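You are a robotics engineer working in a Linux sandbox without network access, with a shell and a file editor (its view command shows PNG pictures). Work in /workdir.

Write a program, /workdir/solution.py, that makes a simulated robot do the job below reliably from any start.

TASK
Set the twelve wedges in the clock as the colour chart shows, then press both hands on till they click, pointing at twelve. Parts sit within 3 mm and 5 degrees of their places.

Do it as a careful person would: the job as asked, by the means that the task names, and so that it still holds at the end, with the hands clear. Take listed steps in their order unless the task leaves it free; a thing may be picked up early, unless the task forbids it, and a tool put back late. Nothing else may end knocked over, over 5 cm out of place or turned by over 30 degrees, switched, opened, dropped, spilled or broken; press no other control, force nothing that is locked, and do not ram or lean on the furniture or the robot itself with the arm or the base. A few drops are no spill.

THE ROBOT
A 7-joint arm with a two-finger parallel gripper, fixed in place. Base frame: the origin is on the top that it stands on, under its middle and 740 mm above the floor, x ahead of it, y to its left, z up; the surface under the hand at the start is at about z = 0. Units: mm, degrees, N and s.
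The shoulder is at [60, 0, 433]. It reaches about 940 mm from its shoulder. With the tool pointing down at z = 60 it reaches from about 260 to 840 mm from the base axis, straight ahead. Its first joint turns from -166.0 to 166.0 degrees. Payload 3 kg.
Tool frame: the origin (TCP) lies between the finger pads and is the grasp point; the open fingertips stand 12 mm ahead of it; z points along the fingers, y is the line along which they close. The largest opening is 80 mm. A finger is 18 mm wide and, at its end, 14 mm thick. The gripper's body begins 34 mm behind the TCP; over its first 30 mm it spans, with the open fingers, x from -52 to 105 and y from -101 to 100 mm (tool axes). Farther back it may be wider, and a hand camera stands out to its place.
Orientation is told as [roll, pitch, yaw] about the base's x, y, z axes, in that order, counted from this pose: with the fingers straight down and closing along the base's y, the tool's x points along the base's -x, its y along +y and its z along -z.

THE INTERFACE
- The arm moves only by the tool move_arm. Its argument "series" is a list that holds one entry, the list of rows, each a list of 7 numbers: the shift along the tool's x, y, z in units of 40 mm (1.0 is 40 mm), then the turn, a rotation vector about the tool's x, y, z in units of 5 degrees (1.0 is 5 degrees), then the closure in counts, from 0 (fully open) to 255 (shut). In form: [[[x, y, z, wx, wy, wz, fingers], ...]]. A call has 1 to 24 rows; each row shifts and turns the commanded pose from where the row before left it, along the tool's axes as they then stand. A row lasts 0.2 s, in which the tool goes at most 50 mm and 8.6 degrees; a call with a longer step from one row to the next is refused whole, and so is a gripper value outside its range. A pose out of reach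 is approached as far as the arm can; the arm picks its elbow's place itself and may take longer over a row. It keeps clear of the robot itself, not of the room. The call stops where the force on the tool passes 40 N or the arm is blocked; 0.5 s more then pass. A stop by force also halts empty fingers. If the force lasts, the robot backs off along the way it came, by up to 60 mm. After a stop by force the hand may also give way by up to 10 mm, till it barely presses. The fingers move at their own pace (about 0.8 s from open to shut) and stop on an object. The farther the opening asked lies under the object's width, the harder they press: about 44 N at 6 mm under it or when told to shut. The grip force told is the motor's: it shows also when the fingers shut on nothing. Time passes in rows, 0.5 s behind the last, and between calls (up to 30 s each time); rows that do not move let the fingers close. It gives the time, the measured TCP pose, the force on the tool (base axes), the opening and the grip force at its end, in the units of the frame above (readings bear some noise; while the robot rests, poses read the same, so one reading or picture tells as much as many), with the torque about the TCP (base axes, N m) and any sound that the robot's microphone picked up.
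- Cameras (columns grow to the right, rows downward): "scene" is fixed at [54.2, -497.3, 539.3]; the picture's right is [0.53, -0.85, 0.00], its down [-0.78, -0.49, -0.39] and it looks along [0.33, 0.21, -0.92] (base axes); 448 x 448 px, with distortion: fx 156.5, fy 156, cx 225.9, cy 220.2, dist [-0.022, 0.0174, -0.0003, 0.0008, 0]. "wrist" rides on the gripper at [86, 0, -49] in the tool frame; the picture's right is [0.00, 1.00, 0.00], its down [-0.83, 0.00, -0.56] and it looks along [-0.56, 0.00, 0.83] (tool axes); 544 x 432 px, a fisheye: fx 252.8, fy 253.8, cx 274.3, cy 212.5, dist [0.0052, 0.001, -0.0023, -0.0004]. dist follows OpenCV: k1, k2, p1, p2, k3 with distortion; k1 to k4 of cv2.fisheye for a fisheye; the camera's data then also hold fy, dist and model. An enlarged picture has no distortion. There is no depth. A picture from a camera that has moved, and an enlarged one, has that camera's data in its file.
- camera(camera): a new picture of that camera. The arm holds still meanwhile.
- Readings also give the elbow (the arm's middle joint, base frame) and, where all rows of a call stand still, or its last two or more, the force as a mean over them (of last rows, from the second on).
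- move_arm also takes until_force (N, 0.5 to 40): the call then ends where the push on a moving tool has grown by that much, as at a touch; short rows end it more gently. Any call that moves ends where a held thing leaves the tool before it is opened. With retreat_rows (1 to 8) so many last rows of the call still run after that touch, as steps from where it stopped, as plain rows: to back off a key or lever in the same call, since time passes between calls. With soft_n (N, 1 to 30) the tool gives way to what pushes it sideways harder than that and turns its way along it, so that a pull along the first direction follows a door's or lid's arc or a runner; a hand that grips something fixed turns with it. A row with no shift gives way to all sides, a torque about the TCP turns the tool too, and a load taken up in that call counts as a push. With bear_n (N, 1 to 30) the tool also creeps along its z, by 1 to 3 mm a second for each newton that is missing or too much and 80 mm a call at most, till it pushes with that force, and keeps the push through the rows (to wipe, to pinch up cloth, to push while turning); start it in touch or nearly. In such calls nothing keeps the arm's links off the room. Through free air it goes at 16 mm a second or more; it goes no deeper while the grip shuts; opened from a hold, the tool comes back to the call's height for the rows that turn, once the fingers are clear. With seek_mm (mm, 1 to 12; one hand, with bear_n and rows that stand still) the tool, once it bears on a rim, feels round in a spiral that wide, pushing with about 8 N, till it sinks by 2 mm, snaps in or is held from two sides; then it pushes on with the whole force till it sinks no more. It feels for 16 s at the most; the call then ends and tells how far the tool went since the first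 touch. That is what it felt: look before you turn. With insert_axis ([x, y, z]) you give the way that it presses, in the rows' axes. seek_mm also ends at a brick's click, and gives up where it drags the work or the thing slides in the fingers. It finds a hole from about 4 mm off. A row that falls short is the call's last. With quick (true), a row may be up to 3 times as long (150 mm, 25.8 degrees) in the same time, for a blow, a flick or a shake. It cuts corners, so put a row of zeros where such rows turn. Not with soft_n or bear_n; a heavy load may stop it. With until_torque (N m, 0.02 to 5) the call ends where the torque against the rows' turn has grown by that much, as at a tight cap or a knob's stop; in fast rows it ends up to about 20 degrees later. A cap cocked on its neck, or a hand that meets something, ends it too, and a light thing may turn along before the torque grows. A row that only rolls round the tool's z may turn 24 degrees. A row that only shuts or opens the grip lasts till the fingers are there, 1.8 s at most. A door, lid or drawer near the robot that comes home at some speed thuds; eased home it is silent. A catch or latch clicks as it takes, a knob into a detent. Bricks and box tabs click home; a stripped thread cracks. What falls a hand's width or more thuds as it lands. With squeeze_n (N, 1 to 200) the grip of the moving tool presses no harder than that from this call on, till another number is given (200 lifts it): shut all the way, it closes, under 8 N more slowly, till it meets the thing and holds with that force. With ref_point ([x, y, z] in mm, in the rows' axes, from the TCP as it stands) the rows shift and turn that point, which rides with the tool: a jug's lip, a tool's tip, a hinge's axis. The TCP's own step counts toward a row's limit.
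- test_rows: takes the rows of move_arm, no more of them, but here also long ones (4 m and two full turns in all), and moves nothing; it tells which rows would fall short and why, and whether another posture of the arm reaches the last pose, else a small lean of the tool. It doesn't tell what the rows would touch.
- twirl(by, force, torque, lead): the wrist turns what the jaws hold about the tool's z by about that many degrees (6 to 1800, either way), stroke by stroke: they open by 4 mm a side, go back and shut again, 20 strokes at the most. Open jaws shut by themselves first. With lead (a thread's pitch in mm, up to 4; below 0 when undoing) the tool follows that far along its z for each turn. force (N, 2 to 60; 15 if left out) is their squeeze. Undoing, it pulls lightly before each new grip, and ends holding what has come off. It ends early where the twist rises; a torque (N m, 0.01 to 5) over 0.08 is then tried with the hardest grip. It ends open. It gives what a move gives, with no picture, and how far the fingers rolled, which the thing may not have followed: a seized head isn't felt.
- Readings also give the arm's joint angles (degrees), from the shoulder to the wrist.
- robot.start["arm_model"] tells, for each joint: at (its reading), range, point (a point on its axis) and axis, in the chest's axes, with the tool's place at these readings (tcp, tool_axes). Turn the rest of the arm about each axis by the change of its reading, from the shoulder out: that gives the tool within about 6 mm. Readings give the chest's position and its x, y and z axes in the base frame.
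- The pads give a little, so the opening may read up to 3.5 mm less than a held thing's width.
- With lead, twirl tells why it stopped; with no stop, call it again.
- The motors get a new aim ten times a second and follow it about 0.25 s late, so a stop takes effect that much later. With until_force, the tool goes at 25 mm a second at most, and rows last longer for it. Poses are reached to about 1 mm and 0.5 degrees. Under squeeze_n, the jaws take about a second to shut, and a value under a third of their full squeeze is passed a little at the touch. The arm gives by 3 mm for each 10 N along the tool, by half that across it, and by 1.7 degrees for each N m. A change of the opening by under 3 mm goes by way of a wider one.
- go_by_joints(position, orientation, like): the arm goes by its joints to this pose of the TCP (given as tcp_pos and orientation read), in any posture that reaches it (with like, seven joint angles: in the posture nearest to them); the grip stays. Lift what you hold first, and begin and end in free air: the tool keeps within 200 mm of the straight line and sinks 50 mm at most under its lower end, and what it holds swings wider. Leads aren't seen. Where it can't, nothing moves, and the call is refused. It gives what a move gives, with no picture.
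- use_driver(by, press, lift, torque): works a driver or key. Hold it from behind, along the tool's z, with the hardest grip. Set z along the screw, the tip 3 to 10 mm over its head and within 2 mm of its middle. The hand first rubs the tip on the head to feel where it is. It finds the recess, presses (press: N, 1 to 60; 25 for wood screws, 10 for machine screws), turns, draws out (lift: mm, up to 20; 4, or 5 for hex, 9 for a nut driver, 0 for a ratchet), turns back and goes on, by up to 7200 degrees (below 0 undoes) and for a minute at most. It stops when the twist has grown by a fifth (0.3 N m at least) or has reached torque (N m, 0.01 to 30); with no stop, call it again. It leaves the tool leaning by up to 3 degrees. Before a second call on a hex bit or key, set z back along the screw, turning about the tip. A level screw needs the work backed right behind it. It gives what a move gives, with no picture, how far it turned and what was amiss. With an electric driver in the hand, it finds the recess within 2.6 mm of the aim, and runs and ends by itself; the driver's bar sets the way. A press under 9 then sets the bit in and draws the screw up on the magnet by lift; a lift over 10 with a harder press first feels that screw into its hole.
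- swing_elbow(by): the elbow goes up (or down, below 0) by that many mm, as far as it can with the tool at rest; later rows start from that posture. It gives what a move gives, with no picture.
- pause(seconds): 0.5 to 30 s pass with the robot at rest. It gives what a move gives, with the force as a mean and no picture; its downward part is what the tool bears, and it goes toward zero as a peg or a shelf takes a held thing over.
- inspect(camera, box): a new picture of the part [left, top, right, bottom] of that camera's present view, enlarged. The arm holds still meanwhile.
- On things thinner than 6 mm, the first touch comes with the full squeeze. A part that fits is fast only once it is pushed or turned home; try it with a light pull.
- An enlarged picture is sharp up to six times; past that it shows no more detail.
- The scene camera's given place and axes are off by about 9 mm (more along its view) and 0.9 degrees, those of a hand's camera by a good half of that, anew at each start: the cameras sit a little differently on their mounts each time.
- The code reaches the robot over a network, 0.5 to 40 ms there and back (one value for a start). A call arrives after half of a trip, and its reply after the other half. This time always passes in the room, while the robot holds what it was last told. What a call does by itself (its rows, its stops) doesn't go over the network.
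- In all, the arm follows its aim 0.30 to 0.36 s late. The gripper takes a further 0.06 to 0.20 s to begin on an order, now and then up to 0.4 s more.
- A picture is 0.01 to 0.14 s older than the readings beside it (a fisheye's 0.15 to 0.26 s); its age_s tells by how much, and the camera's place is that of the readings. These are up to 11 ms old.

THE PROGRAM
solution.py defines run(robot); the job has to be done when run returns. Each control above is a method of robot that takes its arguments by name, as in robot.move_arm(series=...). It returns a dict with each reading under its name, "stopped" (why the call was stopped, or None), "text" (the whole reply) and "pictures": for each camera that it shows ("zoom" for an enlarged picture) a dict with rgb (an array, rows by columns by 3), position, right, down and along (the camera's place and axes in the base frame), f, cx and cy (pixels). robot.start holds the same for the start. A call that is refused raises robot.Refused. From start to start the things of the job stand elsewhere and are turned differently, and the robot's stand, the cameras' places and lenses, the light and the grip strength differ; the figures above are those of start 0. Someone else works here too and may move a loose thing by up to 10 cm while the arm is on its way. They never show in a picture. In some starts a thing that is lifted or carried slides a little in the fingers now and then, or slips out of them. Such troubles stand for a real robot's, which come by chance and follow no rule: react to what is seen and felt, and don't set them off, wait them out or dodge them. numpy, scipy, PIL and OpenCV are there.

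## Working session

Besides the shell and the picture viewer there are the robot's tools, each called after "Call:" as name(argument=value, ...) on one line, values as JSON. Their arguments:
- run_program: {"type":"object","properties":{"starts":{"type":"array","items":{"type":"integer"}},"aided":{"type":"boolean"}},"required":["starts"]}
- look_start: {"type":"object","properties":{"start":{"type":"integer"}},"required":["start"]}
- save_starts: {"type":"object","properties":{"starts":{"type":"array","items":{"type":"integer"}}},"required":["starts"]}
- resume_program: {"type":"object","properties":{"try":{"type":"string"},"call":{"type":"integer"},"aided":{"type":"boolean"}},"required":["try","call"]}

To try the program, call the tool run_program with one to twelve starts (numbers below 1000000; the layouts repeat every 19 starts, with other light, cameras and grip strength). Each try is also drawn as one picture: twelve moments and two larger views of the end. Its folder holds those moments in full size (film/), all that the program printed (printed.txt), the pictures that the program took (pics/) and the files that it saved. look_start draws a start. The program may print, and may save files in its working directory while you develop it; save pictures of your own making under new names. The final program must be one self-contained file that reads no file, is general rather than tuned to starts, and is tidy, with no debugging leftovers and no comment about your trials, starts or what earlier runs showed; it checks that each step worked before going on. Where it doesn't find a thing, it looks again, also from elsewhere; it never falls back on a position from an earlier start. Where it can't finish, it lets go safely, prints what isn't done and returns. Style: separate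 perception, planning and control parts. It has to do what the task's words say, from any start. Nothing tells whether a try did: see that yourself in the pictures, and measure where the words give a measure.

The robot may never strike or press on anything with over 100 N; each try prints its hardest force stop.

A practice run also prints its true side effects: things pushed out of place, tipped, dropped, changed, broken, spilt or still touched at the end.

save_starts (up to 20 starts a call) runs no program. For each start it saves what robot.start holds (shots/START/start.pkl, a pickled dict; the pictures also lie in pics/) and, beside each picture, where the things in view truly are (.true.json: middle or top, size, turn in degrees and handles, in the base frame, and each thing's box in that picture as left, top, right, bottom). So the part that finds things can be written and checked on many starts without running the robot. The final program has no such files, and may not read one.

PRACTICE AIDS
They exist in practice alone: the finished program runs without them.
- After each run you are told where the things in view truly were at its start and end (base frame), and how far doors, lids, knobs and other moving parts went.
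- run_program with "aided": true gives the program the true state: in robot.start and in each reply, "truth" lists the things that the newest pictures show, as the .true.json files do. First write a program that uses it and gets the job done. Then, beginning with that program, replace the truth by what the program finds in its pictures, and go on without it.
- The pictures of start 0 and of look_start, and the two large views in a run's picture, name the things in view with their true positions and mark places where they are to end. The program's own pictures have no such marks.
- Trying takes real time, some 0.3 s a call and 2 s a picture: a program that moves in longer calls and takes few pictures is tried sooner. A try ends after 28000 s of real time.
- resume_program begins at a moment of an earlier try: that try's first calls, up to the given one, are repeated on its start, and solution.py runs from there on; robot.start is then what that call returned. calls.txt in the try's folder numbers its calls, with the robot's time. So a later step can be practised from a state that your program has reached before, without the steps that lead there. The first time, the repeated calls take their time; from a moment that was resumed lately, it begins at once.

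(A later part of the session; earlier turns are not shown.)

```bash
cd /workdir && sed -n 1,330p src/40_control.py
```

```text
# ======================================================================================
# Control
# ======================================================================================

PART_NAMES = [f"wedge {hour}" for hour in HOURS] + [HOUR_HAND.name, MINUTE_HAND.name]

# How high over its seat a part is when it begins to enter the pocket or to go over the post.
ENTRY_HEIGHTS = {WEDGE: DIAL_FACE - POCKET_FLOOR, HOUR_HAND: SLEEVE_TOP - NUT_TOP, MINUTE_HAND: PIN_TOP - SLEEVE_TOP}

# The way on which a part feels for its opening: across the fingers' closing line and along it.
SWEEP = np.array([(0, 0), (0.6, 0), (1.2, 0)] + [(way * x, y) for way, y in ((-1, 0), (1, 0.6), (-1, -0.6), (1, -1.2), (-1, 1.2))
                                                 for x in np.arange(-1.8, 2.5, 0.6)])


class Stuck(Exception):
    """A step could not be carried out."""


class Slipped(Exception):
    """The held part has left the fingers."""


class Arm:
    """Moves the arm and the fingers, takes pictures, and keeps the latest readings."""

    def __init__(self, robot, camera):
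        self.robot, self.camera = robot, camera
        self.lens = robot.start["pictures"]["wrist"]
        self.held_gap, self.verdicts = None, {}
        self.note(robot.start)
        self.aim, self.closure = self.tool, self.closure_for(self.gap)

    def note(self, reply):
        axes = Rotation.from_euler("xyz", reply["orientation"], degrees=True).as_matrix() @ DOWN
        self.tool, self.gap = frame(axes, reply["tcp_pos"]), reply["finger_gap"]
        self.posture, self.text = np.array(reply["joint angles"]), reply["text"]
        if self.held_gap is not None and self.gap < self.held_gap / 2:
            self.held_gap, self.aim = None, self.tool
            raise Slipped()

    @staticmethod
    def closure_for(gap):
        return int(np.clip(round(255 * (1 - gap / WIDEST_GAP)), 0, 255))

    def row_from(self, start, end):
        twist = twist_of(inverse(start) @ end)
        return [*(twist[:3] / 40).tolist(), *(np.degrees(twist[3:]) / 5).tolist(), self.closure]

    def rows_through(self, poses, stride):
        rows, last = [], self.aim
        for pose in poses:
            twist = twist_of(inverse(last) @ pose)
            count = int(max(np.linalg.norm(twist[:3]) / stride, np.degrees(np.linalg.norm(twist[3:])) / min(stride, 6))) + 1
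            steps = [blend(last, pose, i / count) for i in range(count + 1)]
            rows += map(self.row_from, steps, steps[1:])
            last = pose
        return rows

    def glide(self, *poses, stride=25.0, touch=None):
        """Moves in straight lines through the poses. Returns whether it got there without being stopped."""
        rows, options = self.rows_through(poses, stride), {} if touch is None else {"until_force": touch}
        for first in range(0, len(rows), 24):
            reply = self.robot.move_arm(series=[rows[first:first + 24]], **options)
            self.note(reply)
            if reply["stopped"] or "out of reach" in reply["text"]:
                self.aim = self.tool
                return False
        self.aim = poses[-1]
        return True

    def steer(self, *poses, **options):
        """Like glide, but makes up for the offset that is now read between the tool and its aim."""
        offset = inverse(self.tool) @ self.aim
        return self.glide(*(pose @ offset for pose in poses), **options)

    def bear(self, force, shift=np.zeros(3), rows=3, **options):
        """Pushes straight down with that force while it shifts sideways."""
        into_tool = self.tool[:3, :3].T
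        row = [*(into_tool @ shift / 40 / rows).tolist(), 0, 0, 0, self.closure]
        self.note(self.robot.move_arm(series=[[row] * rows], bear_n=force, insert_axis=(into_tool @ -Z).tolist(), **options))
        self.aim = self.tool

    def can_glide(self, *poses):
        return "fall short" not in self.robot.test_rows(series=[self.rows_through(poses, 25.0)[:24]])["text"]

    def can_reach(self, tool):
        """Whether the arm has a posture for that pose in which it keeps clear of the robot itself."""
        key = tool.round(2).tobytes()
        if key not in self.verdicts:
            self.verdicts[key] = "no clear posture" not in self.robot.test_rows(series=[[self.row_from(self.aim, tool)]])["text"]
        return self.verdicts[key]

    def swing(self, tool, posture):
        """Goes to the pose by the joints. Returns whether it got there, or None if the robot refused."""
        orientation = Rotation.from_matrix(tool[:3, :3] @ DOWN).as_euler("xyz", degrees=True)
        try:
            reply = self.robot.go_by_joints(position=tool[:3, 3].tolist(), orientation=orientation.tolist(), like=posture.tolist())
        except self.robot.Refused:
            return None
        self.note(reply)
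        arrived = not reply["stopped"] and np.linalg.norm(self.tool[:3, 3] - tool[:3, 3]) < 8
        self.aim = tool if arrived else self.tool
        return arrived

    def open(self, gap=WIDEST_GAP):
        self.held_gap = None
        if self.closure != self.closure_for(gap):
            self.closure = self.closure_for(gap)
            self.glide(self.aim)

    def shut(self, width):
        """Shuts the fingers. Returns whether they hold something of about that width."""
        self.closure = 255
        self.glide(self.aim)
        self.held_gap = self.gap if -5.5 < self.gap - width < 3.5 else None
        return self.held_gap is not None

    def look(self, half=None, lower=0):
        """A wrist picture from rest: the whole view, or so many pixels round a point below its middle, enlarged."""
        self.note(self.robot.pause(seconds=0.8))
        if half is None:
            picture = self.robot.camera(camera="wrist")["pictures"]["wrist"]
        else:
            x, y, half = int(self.lens["cx"]), int(self.lens["cy"]) + lower, int(half)
            picture = self.robot.inspect(camera="wrist", box=[x - half, y - half, x + half, y + half])["pictures"]["zoom"]
        return View(picture, self.camera, robot_screens(self.tool, self.gap))

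    def look_at(self, target, radius):
        distance = np.linalg.norm(apply(self.tool, LENS) - target)
        return self.look(half=min(self.lens["f"] * np.arctan(radius / distance), 150))

    def look_at_fingers(self):
        return self.look(half=125, lower=45)


class Job:
    """The job's steps: map the table, find the parts, fit them one by one, and check the result."""
    ROUNDS_PER_PART = 10

    def __init__(self, robot):
        self.camera = Camera()
        self.arm = Arm(robot, self.camera)
        self.scene = Scene()
        self.planner = Planner(Kinematics(robot.start), self.scene, self.arm.can_reach)
        self.chart_colours, self.overviews = None, []
        self.held, self.grip, self.in_hand = None, None, None
        self.clicked, self.rounds = set(), Counter()

    # ---- Getting about

    def clouds(self):
        return hand_clouds(self.arm.gap, self.held and self.held.shape, self.in_hand)

    def travel(self, tool):
        """Goes to the pose by a clear path. Returns whether it got there."""
        for _ in range(3):
            if self.follow_path(tool):
                return True
            if not self.back_off():
                break
        self.planner.failures += [tool] * 2
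        return False

    def follow_path(self, tool):
        """Goes leg by leg, and plans anew where the arm has taken another posture than it was asked to."""
        for _ in range(3):
            stations = self.planner.path(self.arm.posture, tool, self.clouds())
            if stations is None:
                return False
            for pose, posture in stations:
                if not self.go_leg(pose, posture):
                    return False
                if pose is tool:
                    return True
                if np.abs(self.arm.posture - posture).max() > 20:
                    break
        return False

    def go_leg(self, tool, posture, halvings=3):
        """A leg that the robot refuses is halved, and a short rest of it is gone in a straight line."""
        arm = self.arm
        arrived = arm.swing(tool, posture)
        if arrived is not None:
            return arrived
        if is_near(arm.tool, tool, 70, 20):
            return arm.can_glide(tool) and arm.glide(tool, stride=10, touch=8)
        middle = (arm.posture + posture) / 2
        return (halvings > 0 and self.go_leg(self.planner.kinematics.tool_at(middle), middle, halvings - 1)
                and self.go_leg(tool, posture, halvings - 1))

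    def back_off(self):
        """Draws the hand a little way into freer air. Returns whether it moved."""
        arm = self.arm
        return any(arm.can_glide(goal) and arm.glide(goal, touch=8)
                   for goal in self.planner.ways_out(arm.posture, arm.tool, self.clouds()))

    # ---- Looking

    def views_of(self, target, radius, distance, wishes):
        tools = self.planner.views_of(target, distance, wishes, self.clouds())
        tools.sort(key=lambda tool: self.planner.postures([tool])[0][0, 6])
        if tools and self.arm.posture[6] > self.planner.postures(tools)[0][:, 6].mean():
            tools.reverse()
        return [self.arm.look_at(target, radius) for tool in tools if self.travel(tool)]

    def overview(self, bearings, lean=8):
        """Whole pictures from high above the table, at these bearings round the robot."""
        views = []
        for bearing in sorted(bearings, reverse=bool(self.arm.posture[0] > np.mean(bearings))):
            above = turn(Z, bearing) @ (350 * X) + self.planner.kinematics.shoulder * [1, 1, 0] + 480 * Z
            if self.travel(frame(turn(Z, bearing) @ turn(Y, lean) @ DOWN, above)):
                views.append(self.arm.look())
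        return views

    def map_table(self):
        """Finds the table, the chart and the dial, tunes the camera on the dial and reads the chart."""
        scene, views = self.scene, []
        x, y, z = self.arm.tool[:3, 3]
        inward = min(1, 390 / np.hypot(x, y))
        self.arm.glide(shifted(self.arm.tool, 25 * Z), frame(self.arm.tool[:3, :3], (x * inward, y * inward, max(z + 25, 340))))
        for bearings in ((-90, -45, 0, 45, 90), (-112, -68, -22, 22, 68, 112)):
            views += self.overview(bearings)
            balance_on_table(views, self.camera)
            scene.table = find_table(views)
            scene.chart = None if scene.table is None else find_chart(views, scene.table, 0.3)
            scene.dial = None if scene.chart is None else find_dial(views, scene.chart_solids())
            if scene.dial is not None:
                break
        else:
            raise Stuck("the chart and the dial were not both found")
        self.tune_camera()
        scene.table = find_table(views)
        self.study_chart(views)
        return self.map_things(views)

    def study_chart(self, views):
        """Measures the chart and reads its colours: in these pictures, or else in new ones from before it."""
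        scene = self.scene
        x, y, _ = scene.chart[:3, 3] - self.planner.kinematics.shoulder
        for bearings in ((), (-15, 15), (-35, 0, 35)):
            views = self.overview(np.degrees(np.arctan2(y, x)) + bearings, lean=0) if bearings else views
            chart = find_chart(views, scene.table, 0.65) if views else None
            if chart is not None:
                scene.chart, self.chart_colours = chart, read_chart(views, chart)
            if self.chart_colours is not None:
                return
        raise Stuck("the chart could not be read")

    def tune_camera(self):
        scene, views = self.scene, []
        middle = apply(scene.dial, DIAL_FACE * Z)
        for turned in (0, 30):
            views += self.views_of(middle, 160, 400, [(turned, 0)])
            views += self.views_of(middle, 150, 240, [(turned - 80, 34), (turned, 34), (turned + 80, 34)])
            rough = find_dial(views, scene.chart_solids(), around=middle)
            fit = calibrate_on_dial(views, self.camera, scene.dial if rough is None else rough)
            if fit.score > 0.75 and len(views) > 2:
                scene.dial = turned_to_twelve(views, fit.pose)
                return
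            self.camera.mount, self.camera.lens = np.eye(4), np.zeros(3)
        raise Stuck("the dial could not be measured")

    def map_things(self, views):
        """Maps the boards and the clutter, and returns the spots where parts may lie."""
        scene, self.overviews = self.scene, views
        screens = scene.chart_solids() + scene.dial_solids()
        scene.boards = find_boards(views, scene.table, screens)
        scene.clutter, spots = find_clutter_and_spots(views, scene.table, screens)
        return spots

    def examine(self, target, radius=160, turned=0):
        """Looks at a place from three sides, and brings all that is known about it up to date."""
        scene = self.scene
        views = self.views_of(np.r_[target[:2], 20], radius, 300, [(turned - 70, 32), (turned + 70, 32), (turned, 0)])
        if len(views) < 2:
            return
        if not self.follow_dial(views):
            self.find_dial_again()
        for part in scene.loose + scene.fitted:
            if shown_twice(views, part.shape, part.pose, scene.large_solids()):
                self.measure_again(part, views)
        sure = [part for part in scene.loose if part.score >= SURE]
        doubtful = [part for part in scene.loose if part.score < SURE]
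        scene.loose = sure + find_parts(views, scene.dial, scene.large_solids(), sure + scene.fitted, doubtful)
        for part in scene.loose + scene.fitted:
            if part.shape is WEDGE:
                earlier = self.overviews if part.colour_costs is None else []
                weigh_colours(views + earlier, part, scene.screens_for(part), self.chart_colours)
        self.sort_out()

    def measure_again(self, part, views):
        """Sharpens a part's pose, or forgets the part if the pictures show that it is not there."""
        fit = fit_resting(views, part.shape, part.pose, self.scene.dial, self.scene.screens_for(part))
        if fit.count > 25 and fit.score > 0.65:
            part.pose, part.score = fit.pose, max(fit.score, SURE if part.score >= SURE else 0)
            self.scene.enter(part)
        elif fit.count > 25:
            self.scene.forget(part)

    def follow_dial(self, views):
        """Measures the dial anew if the pictures show it. Returns False if it is not where it was."""
        scene = self.scene
        screens = scene.large_solids() + [solid for part in scene.loose for solid in part.solids]
        if self.held:
            screens += [solid.placed(self.arm.tool @ self.in_hand).grown(1) for solid in self.held.shape.solids]
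        fit = fit_dial(views, scene.dial, scene.fitted, screens)
        if fit.score < 0.7 and fit.count > 20:
            fit = max(fit, fit_dial(views, scene.dial, scene.fitted, screens, (8, 6, 4, 2.5, 1.5, 1, 0.6)), key=lambda f: f.score)
        if fit.score > 0.6 and fit.count > 20:
            scene.move_dial(frame(fit.pose[:3, :3], (*fit.pose[:2, 3], scene.dial[2, 3])))
        return fit.score > 0.6 or fit.count <= 20

    def find_dial_again(self):
        scene = self.scene
        for turned in (0, 40):
            middle = apply(scene.dial, DIAL_FACE * Z)
            views = self.views_of(middle, 260, 400, [(turned, 0), (turned + 90, 12)])
            rough = find_dial(views, scene.chart_solids(), around=middle) if views else None
            if rough is not None:
                fit = fit_dial(views, turned_to_twelve(views, rough), scene.fitted, (), (6, 4, 2.5, 1.5, 1, 0.6))
                if fit.score > 0.6:
                    return scene.move_dial(frame(fit.pose[:3, :3], (*fit.pose[:2, 3], scene.dial[2, 3])))
        raise Stuck("the dial was not found again")

    def sort_out(self):
        """Gives each wedge the hour that has its colour on the chart, and keeps the likeliest of each hand."""
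        scene = self.scene
        parts, names = scene.fitted + sorted(scene.loose, key=lambda part: -part.score), set()
        wedges = [part for part in parts if part.shape is WEDGE]
```

```bash
cd /workdir && sed -n 330,650p src/40_control.py; cat v/sim_part.log
```

```text
        wedges = [part for part in parts if part.shape is WEDGE]
        for wedge, hour in zip(wedges, match_colours(wedges)):
            wedge.hour = hour
        for part in parts:
            if part.name in PART_NAMES and part.name not in names:
                names.add(part.name)
                scene.enter(part)
            else:
                scene.forget(part)

    def all_found(self, least_score=0.0):
        return sum(part.score >= least_score for part in self.scene.loose + self.scene.fitted) == len(PART_NAMES)

    def visit(self, spots, turned=0):
        """Examines the spots that no known part accounts for, a group at a time, until all parts are found."""
        checked = []
        while not self.all_found(SURE):
            known = [part.middle[:2] for part in self.scene.loose + self.scene.fitted]
            spots = [spot for spot in spots if all(np.linalg.norm(spot[:2] - other) > 32 for other in known)]
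            if not spots:
                doubtful = [part.middle for part in self.scene.loose
                            if part.score < SURE and all(np.linalg.norm(part.middle - place) > 40 for place in checked)]
                if not doubtful:
                    return
                checked.append(doubtful[0])
                self.examine(doubtful[0], 110, turned - 25)
                continue
            group = [spots[0]]
            for spot in sorted(spots[1:], key=lambda spot: np.linalg.norm(spot - spots[0])):
                if cv2.minEnclosingCircle(np.float32(group + [spot])[:, :2].copy())[1] < 100:
                    group.append(spot)
            middle, radius = cv2.minEnclosingCircle(np.float32(group)[:, :2].copy())
            self.examine(np.array(middle), max(radius + 60, 110), turned)
            spots = [spot for spot in spots if not any(spot is member for member in group)]

    def search(self, spots=()):
        """Looks for the parts that are not known: at the spots given, then all over the table."""
        self.visit(list(spots))
        for turned, bearings in ((35, (-90, -45, 0, 45, 90)), (-35, (-112, -68, -22, 22, 68, 112))):
            if self.all_found():
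                return
            views = self.overview(bearings, lean=12)
            chart = find_chart(views, self.scene.table, 0.65)
            self.scene.chart = self.scene.chart if chart is None else chart
            if not self.follow_dial(views):
                self.find_dial_again()
            self.visit(self.map_things(views) + [apply(self.scene.dial, 14 * Z + offset) for offset in (60 * X, -60 * X)], turned)

    def look_for_lost(self, place):
        self.examine(place, 190)
        if not self.all_found():
            self.examine(place, 260, turned=35)
        self.search()

    # ---- Handling

    def still_there(self, part):
        """Checks from just above a part that it lies where it was seen, and sharpens its pose."""
        view, scene = self.arm.look_at_fingers(), self.scene
        fit = fit_resting([view], part.shape, part.pose, scene.dial, scene.screens_for(part), play=0.7)
        if fit.count < 10:
            return True
        if fit.score > 0.55:
            part.pose = fit.pose
        return fit.score > 0.55

    def pick_up(self, part, pick):
        """Takes the part. Returns whether it is in the fingers; if not, its place has been looked at again."""
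        arm = self.arm
        arm.open(max(pick.opening, arm.gap))
        if not self.travel(pick.before):
            return False
        if self.still_there(part):
            tool = pick.grip.tool_on(part)
            arm.open(pick.opening)
            arm.glide(shifted(tool, pick.before[:3, 3] - pick.tool[:3, 3]), tool, stride=5, touch=5)
            if np.linalg.norm(arm.tool[:3, 3] - tool[:3, 3]) < 2.5 and arm.shut(pick.grip.width):
                self.held, self.grip, self.in_hand = part, pick.grip, pose_in_fingers(part, pick.grip, arm.tool)
                self.scene.forget(part)
                arm.glide(shifted(arm.aim, 0.2 * pick.lift), shifted(arm.aim, pick.lift), stride=12)
                return True
            self.planner.failures.append(pick.before)
            arm.open(pick.opening)
            arm.glide(pick.before, stride=12)
        arm.open()
        self.look_for_lost(part.middle)
        return False

    def drag(self, part, drag):
        """Draws the part along under a fingertip, and looks where it has got to."""
        arm, skim = self.arm, self.planner.SKIM * Z
        arm.open()
        if not self.travel(drag.before):
            return
        if not arm.can_glide(drag.tool, shifted(drag.tool, -skim)):
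            self.planner.failures += [drag.before] * 2
            return
        if self.still_there(part):
            self.planner.failures.append(drag.before)
            arm.glide(drag.tool, shifted(drag.tool, -2 * skim), stride=3, touch=3)
            if is_near(arm.tool, shifted(drag.tool, -skim), 4, 5):
                arm.bear(3)
                arm.bear(3, drag.shift, rows=20)
            raised = shifted(arm.tool, skim)
            arm.glide(raised, shifted(raised, (drag.before - drag.tool)[:3, 3]), stride=10)
        self.look_for_lost(part.middle)

    def measure_held(self, view):
        fit = fit_held(view, self.held.shape, self.arm.tool, self.in_hand, self.grip.skew)
        if fit.score > 0.5:
            self.in_hand = fit.pose
        return fit.score > 0.5

    def let_go(self, put):
        """Opens the fingers and draws them straight up."""
        part, self.held = self.held, None
        part.pose = self.arm.tool @ self.in_hand
        self.arm.open(put.opening)
        self.arm.glide(shifted(self.arm.aim, 8 * Z), shifted(self.arm.aim, self.planner.HOVER * Z), stride=8)
        return part

    def lay_down(self):
        """Lays the held part on a free spot and looks how it has come to lie."""
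        arm = self.arm
        self.measure_held(arm.look_at_fingers())
        for _ in range(4):
            put = self.planner.plan_laying(self.held, self.in_hand, arm.gap + 0.7, arm.tool[:3, 3])
            if put and self.travel(put.above):
                break
        else:
            raise Stuck(f"no place was found to lay the {self.held.name} down")
        arm.glide(shifted(put.tool, -4 * Z), stride=4, touch=3)
        part = self.let_go(put)
        self.look_for_lost(part.middle)

    def plan_seating(self):
        part = self.held
        goals = [self.scene.seat(part) @ symmetry for symmetry in part.shape.symmetries]
        goal = min(goals, key=lambda goal: lean_of(goal @ inverse(self.in_hand)))
        return self.planner.put_at(part, goal, self.in_hand, self.arm.gap + 0.7, leeway=1.2)

    def height_over(self, put):
        return self.arm.tool[2, 3] - put.tool[2, 3]

    def lower_into(self, put, entry):
        """Comes down in stages, each setting right what the readings show, until it touches."""
        arm = self.arm
        for height in (entry + 7, entry + 2):
            midway = (self.height_over(put) + height) / 2
            if not arm.steer(shifted(put.tool, midway * Z), shifted(put.tool, height * Z), stride=4, touch=4):
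                return
        arm.steer(shifted(put.tool, (entry + 1.2) * Z), shifted(put.tool, -3 * Z), stride=1.5, touch=4)

    def feel_for_opening(self, put):
        """Slides the held part about its place under a light push until it sinks. Returns whether it did."""
        arm = self.arm
        arm.bear(2)
        along = arm.tool[:3, 1] * [1, 1, 0]
        axes, rim = np.array([np.cross(along, Z), along]), arm.tool[2, 3]
        lowest = rim
        for step in np.diff(np.r_[[axes @ (arm.tool - put.tool)[:3, 3]], SWEEP], axis=0):
            arm.bear(2, step @ axes)
            while arm.tool[2, 3] < lowest - 0.5:
                lowest = arm.tool[2, 3]
                arm.bear(3.5, rows=5, soft_n=1)
                if arm.tool[2, 3] < rim - 2.5:
                    return True
        return False

    def press_home(self, put, force):
        """Pushes on straight down. Returns whether a click was heard."""
        self.arm.glide(shifted(self.arm.aim, -(max(self.height_over(put), 0) + 3 + 0.3 * force) * Z), stride=1.0, touch=force)
        return heard_click(self.arm.text)

    def seat_held(self):
        """Fits the held part to the dial; where that fails, lays it down."""
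        arm, part = self.arm, self.held
        entry, misses = ENTRY_HEIGHTS[part.shape], 0
        for _ in range(6):
            put = self.plan_seating()
            if put is None or misses == 2:
                break
            if not (self.is_over(put) or self.travel(put.above)):
                break
            view = arm.look_at_fingers()
            if not self.measure_held(view):
                break
            if not self.follow_dial([view]):
                self.find_dial_again()
                continue
            put = self.plan_seating()
            if put is None or not self.is_over(put):
                continue
            self.lower_into(put, entry)
            early = self.height_over(put) - entry
            if (early < -2.5 or early < 4 and self.feel_for_opening(put)) and self.settle(put):
                return self.check_seated(self.let_go(put))
            misses += 1
            arm.glide(shifted(arm.tool, (self.planner.HOVER - self.height_over(put)) * Z), stride=10)
            if abs(early) < 4:
                self.correct_depth(early)
        self.lay_down()

    def correct_depth(self, early):
        """A touch that came early means that the held part is lower than it looked, along the line of sight."""
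        sight = unit(apply(self.in_hand, self.held.shape.middle) - LENS)
        self.in_hand = shifted(self.in_hand, sight * early / max(-self.arm.tool[2, :3] @ sight, 0.5))

    def is_over(self, put):
        return is_near(put.above, self.arm.tool, 12, 12)

    def settle(self, put):
        """Pushes a part that has entered the rest of the way. Returns whether it is home."""
        if self.held.shape is WEDGE:
            if self.height_over(put) > 0.7:
                self.arm.bear(4, rows=8, soft_n=1)
            return self.height_over(put) < 2.5
        clicked = heard_click(self.arm.text)
        for force in (6, 10, 16, 24):
            if not clicked and -3 < self.height_over(put) < (10 if force < 12 else 5):
                clicked = self.press_home(put, force)
        if clicked:
            self.clicked.add(self.held.name)
        return clicked or -3 < self.height_over(put) < 1.2

    def check_seated(self, part):
        """Looks from above whether the part that was just let go sits in its place."""
        scene = self.scene
        scene.loose.append(part)
        view = self.arm.look_at_fingers()
        self.follow_dial([view])
        stiffness = springs((2, 2, 0.3), (0.5, 0.5, 5))
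        fit = fit_part([view], part.shape, scene.seat(part), (2, 1.2, 0.7), stiffness, scene.screens_for(part))
        part.pose = fit.pose
        scene.enter(part)
        if fit.score < 0.6 or part not in scene.fitted:
            self.look_for_lost(part.middle)

    # ---- The job

    def fit_all(self, shape):
        """Fits the loose parts of one kind, as far as that can be done. A part that gives trouble waits its turn."""
        while True:
            parts = [part for part in self.scene.loose if part.shape is shape and self.rounds[part.name] < self.ROUNDS_PER_PART]
            parts.sort(key=lambda part: (self.rounds[part.name] // 4, -self.planner.urgency(part), part.hour))
            step = self.planner.next_step(parts)
            if step is None:
                return
            part = step.part
            self.rounds[(step.for_sake_of or part).name] += 1
            try:
                if isinstance(step.move, Drag):
                    self.drag(part, step.move)
                elif self.pick_up(part, step.move):
                    self.seat_held() if step.to_seat else self.lay_down()
            except Slipped:
                print(f"The {part.name} slipped out of the fingers.")
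                self.held, place = None, self.arm.tool[:3, 3]
                self.back_off()
                self.arm.open()
                self.look_for_lost(place)

    def is_done(self, shape):
        return sum(part.shape is shape for part in self.scene.fitted) == (12 if shape is WEDGE else 1)

    def fit_and_check(self, *shapes):
        """Fits these kinds in their order, each only once the one before is done, and then looks the dial over."""
        for _ in range(3):
            for shape in shapes:
                self.fit_all(shape)
                if not self.is_done(shape):
                    break
            self.arm.open()
            self.examine(self.scene.dial[:3, 3], 150)
            if all(map(self.is_done, shapes)):
                return True
            self.search()
        return False

    def work(self):
        self.search(self.map_table())
        if self.fit_and_check(WEDGE):
            self.fit_and_check(WEDGE, HOUR_HAND, MINUTE_HAND)

    def finish(self):
        """Lets go of anything still held where it cannot fall, and takes the hand clear."""
        arm = self.arm
        if arm.held_gap is not None:
            arm.glide(shifted(arm.tool, -arm.tool[2, 3] * Z), stride=5, touch=3)
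            self.held = None
            arm.open(arm.gap + 8)
        if arm.tool[2, 3] < 150:
            self.back_off()
        arm.open()

    def report(self):
        fitted = {part.name: self.scene.misfit(part) for part in self.scene.fitted}
        astray = [name for name in PART_NAMES if name not in fitted]
        undone = [", ".join(astray) + " not in place"] if astray else []
        undone += [f"{part.name} not heard to click" for part in self.scene.fitted
                   if part.shape is not WEDGE and part.name not in self.clicked]
        if undone:
            print("Not done: " + "; ".join(undone) + ".")
        else:
            distance, degrees = np.max(list(fitted.values()), axis=0)
            print(f"Done: all parts sit within {distance:.1f} mm and {degrees:.1f} degrees of their places; both hands clicked.")


def heard_click(text):
    return any(line.startswith("heard") and ("snap" in line or "click" in line) for line in text.splitlines())


def run(robot):
    job = Job(robot)
    try:
        job.work()
    except (Stuck, robot.Refused) as reason:
        print(f"Stopped early: {reason}.")
    with contextlib.suppress(Slipped, robot.Refused):
        job.finish()
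    job.report()
12 True 50s shift12[30 w44 l33 t8 up1.0] 12s[60 23>22] 11s[77 30>30] shift7[76 w36 l46 t8 up1.0] 1 3 4 5 6 7 8 9 10 2s[66 0>0] h m
   12 0 4 wedge 12 at [ 103. -122.   11.] True 49s drag12[l62 [ -0. -65.]] shift12[18 w44 l30 t0 up1.0] 12s[58 23>22] 11s[77 30>30] shift7[76 w36 l46 t8 up1.0] 1 3 4 5 6 7 8 9 10 2s[66 0>0] h m
```

```bash
cd /workdir && sed -n 1,380p src/30_planning.py
```

```text
# ======================================================================================
# Planning
# ======================================================================================

class Kinematics:
    """The arm's joints, from the model that the robot gives. Works on many postures at once."""

    def __init__(self, start):
        model, chest = start["arm_model"], np.array(start["chest position"])
        self.rest, self.limits = np.array(model["at"]), np.array(model["range"])
        self.points, self.axes = np.array(model["point"]) + chest, unit(np.array(model["axis"]))
        self.tool = frame(Rotation.from_matrix(np.transpose(model["tool_axes"])).as_matrix(), model["tcp"] + chest)
        self.shoulder = self.points[0]

    def forward(self, postures):
        """The tool's poses, and each joint's point and axis."""
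        chain, points, axes = np.tile(np.eye(4), (len(postures), 1, 1)), [], []
        for point, axis, angles in zip(self.points, self.axes, (postures - self.rest).T):
            points.append(chain[:, :3, :3] @ point + chain[:, :3, 3])
            axes.append(chain[:, :3, :3] @ axis)
            joint = np.tile(np.eye(4), (len(postures), 1, 1))
            joint[:, :3, :3] = Rotation.from_rotvec(angles[:, None] * axis, degrees=True).as_matrix()
            joint[:, :3, 3] = point - joint[:, :3, :3] @ point
            chain = chain @ joint
        return chain @ self.tool, np.stack(points, axis=1), np.stack(axes, axis=1)

    def tool_at(self, posture):
        return self.forward(posture[None])[0][0]

    def reach(self, tools):
        """Postures with the elbow up that reach the poses, close to the base with the wrist turned over; else NaN."""
        tools = np.asarray(tools)
        wrists = tools[:, :3, 3] - 200 * tools[:, :3, 2] - self.shoulder
        bearing = np.degrees(np.arctan2(wrists[:, 1], wrists[:, 0]))
        heading = np.degrees(np.arctan2(-tools[:, 1, 0] - tools[:, 0, 1], tools[:, 1, 1] - tools[:, 0, 0]))
        postures, wanted = np.full((len(tools), 7), np.nan), np.full(len(tools), True)
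        for seed in ([0.0, 10, 0, 125, 0, 45, 0], [0.0, 20, 0, 160, 130, 15, 0], [0.0, 20, 0, 160, -130, 15, 0]):
            seeds = np.tile(seed, (len(tools), 1))
            seeds[:, 0], seeds[:, 6] = bearing, (bearing - heading - seed[4] + 225) % 360 - 225
            if wanted.any():
                postures[wanted] = self.solve(tools[wanted], seeds[wanted])
            wanted = np.isnan(postures[:, 0]) & (np.linalg.norm(wrists[:, :2], axis=1) < 300)
        return postures

    def solve(self, tools, seeds):
        """The postures next to the seeds that reach the poses; rows of NaN where none does."""
        tools, postures = np.asarray(tools), np.array(seeds, float)
        freedom, busy = np.array([1, 1, 0.15, 1, 0.6, 1, 1]), np.arange(len(tools))
        for _ in range(60):
            reached, points, axes = self.forward(postures[busy])
            turns = Rotation.from_matrix(tools[busy, :3, :3] @ reached[:, :3, :3].transpose(0, 2, 1)).as_rotvec()
            errors = np.c_[tools[busy, :3, 3] - reached[:, :3, 3], 300 * turns]
            slopes = np.concatenate([np.cross(axes, reached[:, None, :3, 3] - points), 300 * axes], axis=2)
            slopes *= freedom[:, None]
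            pulls = np.linalg.solve(slopes.transpose(0, 2, 1) @ slopes + 100 * np.eye(6), errors[..., None])
            steps = np.degrees(freedom * (slopes @ pulls)[..., 0])
            steps *= np.minimum(1, 15 / (np.abs(steps).max(axis=1, keepdims=True) + 1e-9))
            postures[busy] = np.clip(postures[busy] + steps, self.limits[:, 0] + 3, self.limits[:, 1] - 3)
            busy = busy[np.linalg.norm(errors, axis=1) > 0.5]
            if not len(busy):
                break
        postures[busy] = np.nan
        return postures

    def strain(self, postures):
        """A cost for postures near a joint's end, with a straight wrist or elbow, or with a twisted arm."""
        room = np.minimum(postures - self.limits[:, 0], self.limits[:, 1] - postures)
        return (np.maximum(12 - room, 0).sum(axis=1) + 0.8 * np.maximum(15 - np.abs(postures[:, 5]), 0)
                + 0.6 * np.maximum(50 - postures[:, 3], 0) + 0.05 * np.abs(postures[:, [2, 4]]).sum(axis=1))


@lru_cache(maxsize=None)
def body_skin():
    return np.concatenate([solid.skin(5.0) for solid in GRIPPER_BODY])


@lru_cache(maxsize=None)
def finger_skin():
    return np.concatenate([solid.skin(2.5) for solid in finger_solids(1.0)])


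@lru_cache(maxsize=None)
def part_skin(shape):
    return np.concatenate([solid.skin(4.0) for solid in shape.solids])


class Cloud:
    """Points on something that rides with the tool, gathered in small balls for quick tests."""
    BALL = 26.0

    def __init__(self, points, caution=0.0):
        self.points, self.caution = points, caution
        cells, owner = np.unique(np.floor(points / 30), axis=0, return_inverse=True)
        self.middles, self.owner = (cells + 0.5) * 30, owner.ravel()


@lru_cache(maxsize=None)
def gripper_clouds(gap):
    fingers = finger_skin().copy()
    fingers[:, 1] += np.sign(fingers[:, 1]) * (gap - 1) / 2
    return body_cloud(), Cloud(fingers)


@lru_cache(maxsize=None)
def body_cloud():
    return Cloud(body_skin(), caution=2.0)


def hand_clouds(gap, shape=None, in_hand=None):
    """The gripper at that opening, with the part that it holds."""
    held = () if shape is None else (Cloud(apply(in_hand, part_skin(shape))),)
    return gripper_clouds(round(gap)) + held


class Obstacles:
    """Solids, each already grown by the margin to be kept from it."""

    def __init__(self, solids):
        self.solids = solids
        self.planes = np.concatenate([solid.planes for solid in solids])
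        self.firsts = np.cumsum([0] + [len(solid.planes) for solid in solids[:-1]])

    def distances(self, points):
        return np.maximum.reduceat(self.planes[:, :3] @ points.T + self.planes[:, 3:], self.firsts, axis=0)

    def clearance(self, clouds, tools, enough=10.0, too_little=0.0):
        """The least room left round the clouds at any of the tool's poses, exact between the two bounds."""
        for tool, cloud in itertools.product(tools, clouds):
            near = self.distances(apply(tool, cloud.middles)) < enough + cloud.caution + cloud.BALL
            for index in np.flatnonzero(near.any(axis=1)):
                points = apply(tool, cloud.points[near[index][cloud.owner]])
                enough = min(enough, self.solids[index].distance(points).min() - cloud.caution)
            if enough < too_little:
                break
        return enough


@dataclass
class Scene:
    """All that is known of the room."""
    table: np.ndarray = None
    chart: np.ndarray = None
    dial: np.ndarray = None
    boards: list = field(default_factory=list)
    clutter: list = field(default_factory=list)
    loose: list = field(default_factory=list)
    fitted: list = field(default_factory=list)

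    def seat(self, part):
        if part.shape is WEDGE:
            return self.dial @ pocket_seat(part.hour)
        return self.dial @ frame(origin=(NUT_TOP if part.shape is HOUR_HAND else SLEEVE_TOP) * Z)

    def move_dial(self, dial):
        self.dial = dial
        for part in self.fitted:
            part.pose = dial @ part.on_dial

    def misfit(self, part):
        """How far (mm) and by how many degrees the part is from its seat."""
        error = inverse(self.seat(part)) @ upright_form(part.shape, part.pose)
        return np.linalg.norm(error[:3, 3]), np.linalg.norm(rotation_vector(error[:3, :3]))

    def forget(self, part):
        self.loose = [other for other in self.loose if other is not part]
        self.fitted = [other for other in self.fitted if other is not part]

    def enter(self, part):
        """Files a part whose pose has just been measured as fitted or as loose."""
        self.forget(part)
        distance, degrees = self.misfit(part)
        if (part.hour or part.shape is not WEDGE) and distance < 2.5 and degrees < 4.5:
            part.on_dial = inverse(self.dial) @ part.pose
            self.fitted.append(part)
        else:
            self.loose.append(part)

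    def large_solids(self):
        return self.chart_solids() + self.clutter

    def chart_solids(self):
        return [] if self.chart is None else [CHART_BODY.placed(self.chart)]

    def dial_solids(self):
        return [] if self.dial is None else [DIAL_BODY.placed(self.dial), DIAL_POST.placed(self.dial)]

    def part_solids(self, without=None):
        return [solid for part in self.loose + self.fitted if part is not without for solid in part.solids]

    def screens_for(self, part):
        """What may hide the part from the camera."""
        return self.large_solids() + self.part_solids(without=part) + [DIAL_BODY.placed(self.dial).grown(-0.8)]

    def tall_solids(self):
        """What the arm's links could meet. Any far edge of the table may be a wall, with things hung on it higher up."""
        solids = [POLE.grown(60), Solid([], np.array([[0, 0, 1, -1.5]]))] + [solid.grown(10) for solid in self.chart_solids()]
        for edge in [] if self.table is None else Solid.prism(self.table, -1, 1).planes:
            if edge[3] < -480:
                solids += [Solid([], -edge[None]).grown(8), Solid([], np.array([-edge, [0, 0, -1, 305]])).grown(35)]
        return solids

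    def obstacles(self, without=None, berth=32):
        """What the hand could meet. Save in straight moves, the robot itself keeps a wide berth round its column."""
        solids = self.tall_solids() + self.clutter + [PLATE.grown(3), PEDESTAL.grown(3), COLUMN.grown(berth)]
        solids += [solid.grown(1) for solid in self.boards + self.dial_solids() + self.part_solids(without)]
        return Obstacles(solids)

    def floor_at(self, point):
        on_board = any(board.distance(np.array([[*point[:2], 0]]))[0] < 0 for board in self.boards)
        return BOARD_HEIGHT if on_board else 0.0


@dataclass
class Grip:
    """Where the tool is in a part's frame, how wide the part is there, how poor a hold it is and how squarely it holds.

    The tool may come `askew` to the part, which then squares up as the fingers shut.
    """
    tool: np.ndarray
    width: float
    cost: float
    skew: float
    askew: np.ndarray = field(default_factory=frame)

    def tool_on(self, part):
        return part.pose @ self.tool @ self.askew

    def eased(self, shape, amounts):
        """This grip, moved along the tool's x and z and turned about its three axes, each by a share of what is safe."""
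        x, z, *turns = amounts * ([5, 1.5, 15, 8, 10] if shape is WEDGE else [5, 1.5, 18, 8, 12])
        pivot = frame(origin=apply(inverse(self.tool), shape.middle))
        square = pivot @ frame(turn(Y, turns[1]), (x, 0, z)) @ inverse(pivot)
        askew = pivot @ frame(turn(X, turns[0]) @ turn(Z, turns[2])) @ inverse(pivot)
        skew = max(self.skew, np.hypot(turns[0], turns[2]) / 3)
        return Grip(self.tool @ square, self.width, self.cost + 10 * amounts @ amounts, skew, askew)


def grips_about(middle, closing, width, cost, skew, setbacks):
    """Grips that close along one axis, come from every side of it, and stop their tips short of the middle."""
    start = Z if abs(closing[2]) < 0.5 else Y
    for side, angle, setback in itertools.product((1, -1), np.arange(0, 360, 7.5), setbacks):
        ahead = turn(closing, angle) @ start
        axes = np.c_[np.cross(side * closing, ahead), side * closing, ahead]
        yield Grip(frame(axes, middle - (FINGERTIP + setback) * ahead), width, cost + 1.5 * (setback - setbacks[0]), skew)


def hub_grips(shape):
    """Grips that have a good length of a hand's hub between the pads and shut without brushing its blade."""
    blade = shape.solids[1].skin(2.0)
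    sweep = Obstacles([Solid(np.r_[shut.corners, wide.corners])
                       for shut, wide in zip(finger_solids(2 * HUB_RADIUS), finger_solids(2 * HUB_RADIUS + 20))])
    axis = np.outer(np.arange(0.5, HUB_HEIGHT), Z)
    for angle, higher in itertools.product(range(-75, 91, 15), (0, 5)):
        cost = 0.1 * abs(angle) + 2 * higher
        for grip in grips_about(shape.middle + higher * Z, turn(Z, angle) @ Y, 2 * HUB_RADIUS, cost, 1.0, (-3.3, -0.5)):
            between_pads = (np.abs(apply(inverse(grip.tool), axis)[:, ::2]) < (9, FINGERTIP)).all(axis=1)
            if between_pads.sum() >= 6 and sweep.distances(apply(inverse(grip.tool), blade)).min() > 2.2:
                yield grip


@lru_cache(maxsize=None)
def grips_for(shape):
    """A hand is held by its hub; a wedge by its ends, else by its top and bottom or by its slanting sides."""
    if shape is not WEDGE:
        return list(hub_grips(shape))
    grips = list(grips_about(shape.middle, X, WEDGE_LENGTH, 0, 0.15, (-1, 1, 3, 5)))
    for along in (0, -7, 7):
        for grip in grips_about(along * X, Y, 0, 30 + 0.5 * abs(along), 2.0, (-1, 1, 3, 5)):
            pad = apply(grip.tool, [(x, 0, z) for x in (-9, 9) for z in np.linspace(-12, 12, 25)])
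            farthest = pad[np.abs(pad[:, 2]) < WEDGE_HEIGHT / 2, 0].max(initial=along)
            grip.width = np.interp(farthest, WEDGE_FACE[:2, 0], (WEDGE_NARROW, WEDGE_WIDE))
            grips.append(grip)
    return grips + list(grips_about(shape.middle, Z, WEDGE_HEIGHT, 20, 0.15, (-3, 0, 4, 8)))


def pose_in_fingers(part, grip, tool):
    """Where a part ends up when the fingers shut on it: they centre and square it along their closing line."""
    planned = inverse(grip.tool)
    pivot = frame(origin=apply(planned, part.shape.middle))
    error = twist_of(inverse(pivot) @ inverse(tool) @ part.pose @ grip.tool @ pivot)
    return pivot @ nudge(error * [1, 0, 1, 0, 1, 0]) @ inverse(pivot) @ planned


def settled_on(shape, pose):
    """How a part that is let go in that pose comes to lie."""
    flat = levelled(shape, pose)[0]
    return shifted(flat, (apply(pose, shape.corners)[:, 2].min() - apply(flat, shape.corners)[:, 2].min()) * Z)


def lean_of(tool):
    """How far the tool leans from pointing straight down."""
    return angle_between(tool[:3, 2], -Z)


def line_of(tool, offset, spacing=10.0):
    count = int(np.linalg.norm(offset) / spacing) + 2
    return [shifted(tool, share * offset) for share in np.linspace(0, 1, count)]


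@dataclass
class Pick:
    """The hand comes from `before` to `tool` with that opening, shuts, and takes the part away by `lift`."""
    grip: Grip
    tool: np.ndarray
    before: np.ndarray
    opening: float
    lift: np.ndarray
    cost: float


@dataclass
class Put:
    """The hand comes down from `above` to `tool`, lets go with that opening and goes back up."""
    tool: np.ndarray
    above: np.ndarray
    opening: float
    cost: float


@dataclass
class Drag:
    """The open hand comes from `before` to `tool`, a fingertip just over a part, presses and draws it along by `shift`."""
    tool: np.ndarray
    before: np.ndarray
    shift: np.ndarray


@dataclass
class Step:
    """A part to drag or to pick, and whether it goes to its seat or is only shifted to a freer spot."""
    part: Part
    move: Pick | Drag
    to_seat: bool
    cost: float
    for_sake_of: Part = None


class Planner:
    """Finds views, grips and paths that the arm can reach without touching anything."""
    APPROACH, LIFT, HOVER, SKIM = 55.0, 65.0, 40.0, 5.0
    EASY = 28.0  # the cost up to which a grip counts as a plain one

    def __init__(self, kinematics, scene, can_reach):
        self.kinematics, self.scene, self.can_reach = kinematics, scene, can_reach
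        self.failures, self.bare_seatings, self.hemmed_in = [], {}, set()

    def postures(self, tools):
        """For each pose a posture whose links keep clear of the room (else NaN), and its cost."""
        postures = self.kinematics.reach(tools)
        postures[self.link_clearance(np.nan_to_num(postures)) < 0] = np.nan
        return postures, np.nan_to_num(self.kinematics.strain(postures), nan=np.inf)

    def link_clearance(self, postures):
        joints = self.kinematics.forward(postures)[1]
        links = np.stack([joints[:, a] + share * (joints[:, b] - joints[:, a])
                          for a, b in ((3, 4), (5, 6)) for share in np.linspace(0, 1, 5)], axis=1)
        distances = Obstacles(self.scene.tall_solids()).distances(links.reshape(-1, 3))
        return distances.min(axis=0).reshape(len(postures), -1).min(axis=1) - 62

    def follows(self, first, *later):
        """Whether the arm gets from the first pose, unless that has failed twice, to the later ones without a jump."""
        start = self.postures([first])[0]
        if np.isnan(start).any() or sum(is_near(first, failure, 9, 5) for failure in self.failures) >= 2:
            return False
        ends = self.kinematics.solve(later, np.repeat(start, len(later), axis=0))
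        return bool(np.abs(ends - start).max() < 50 and self.link_clearance(ends).min() > 0)

    def is_allowed(self, *tools):
        """Close by its stand the robot has the last word on where its hand may go."""
        return all(Obstacles(STAND).clearance(hand_clouds(WIDEST_GAP), [tool], 25) >= 25 or self.can_reach(tool) for tool in tools)

    # ---- Views

    def views_of(self, target, distance, wishes, clouds, earlier=()):
        """For each wish (bearing from the robot's side, slant), a pose that shows the target from a new side."""
        bearing = np.degrees(np.arctan2(target[1], target[0] - self.kinematics.shoulder[0]))
        options = np.array(list(itertools.product(range(-165, 181, 15), (0, 12, 24, 34, 46), (1, 1.25, 1.6))))
        tools = []
        for heading, slant, farther in options:
```

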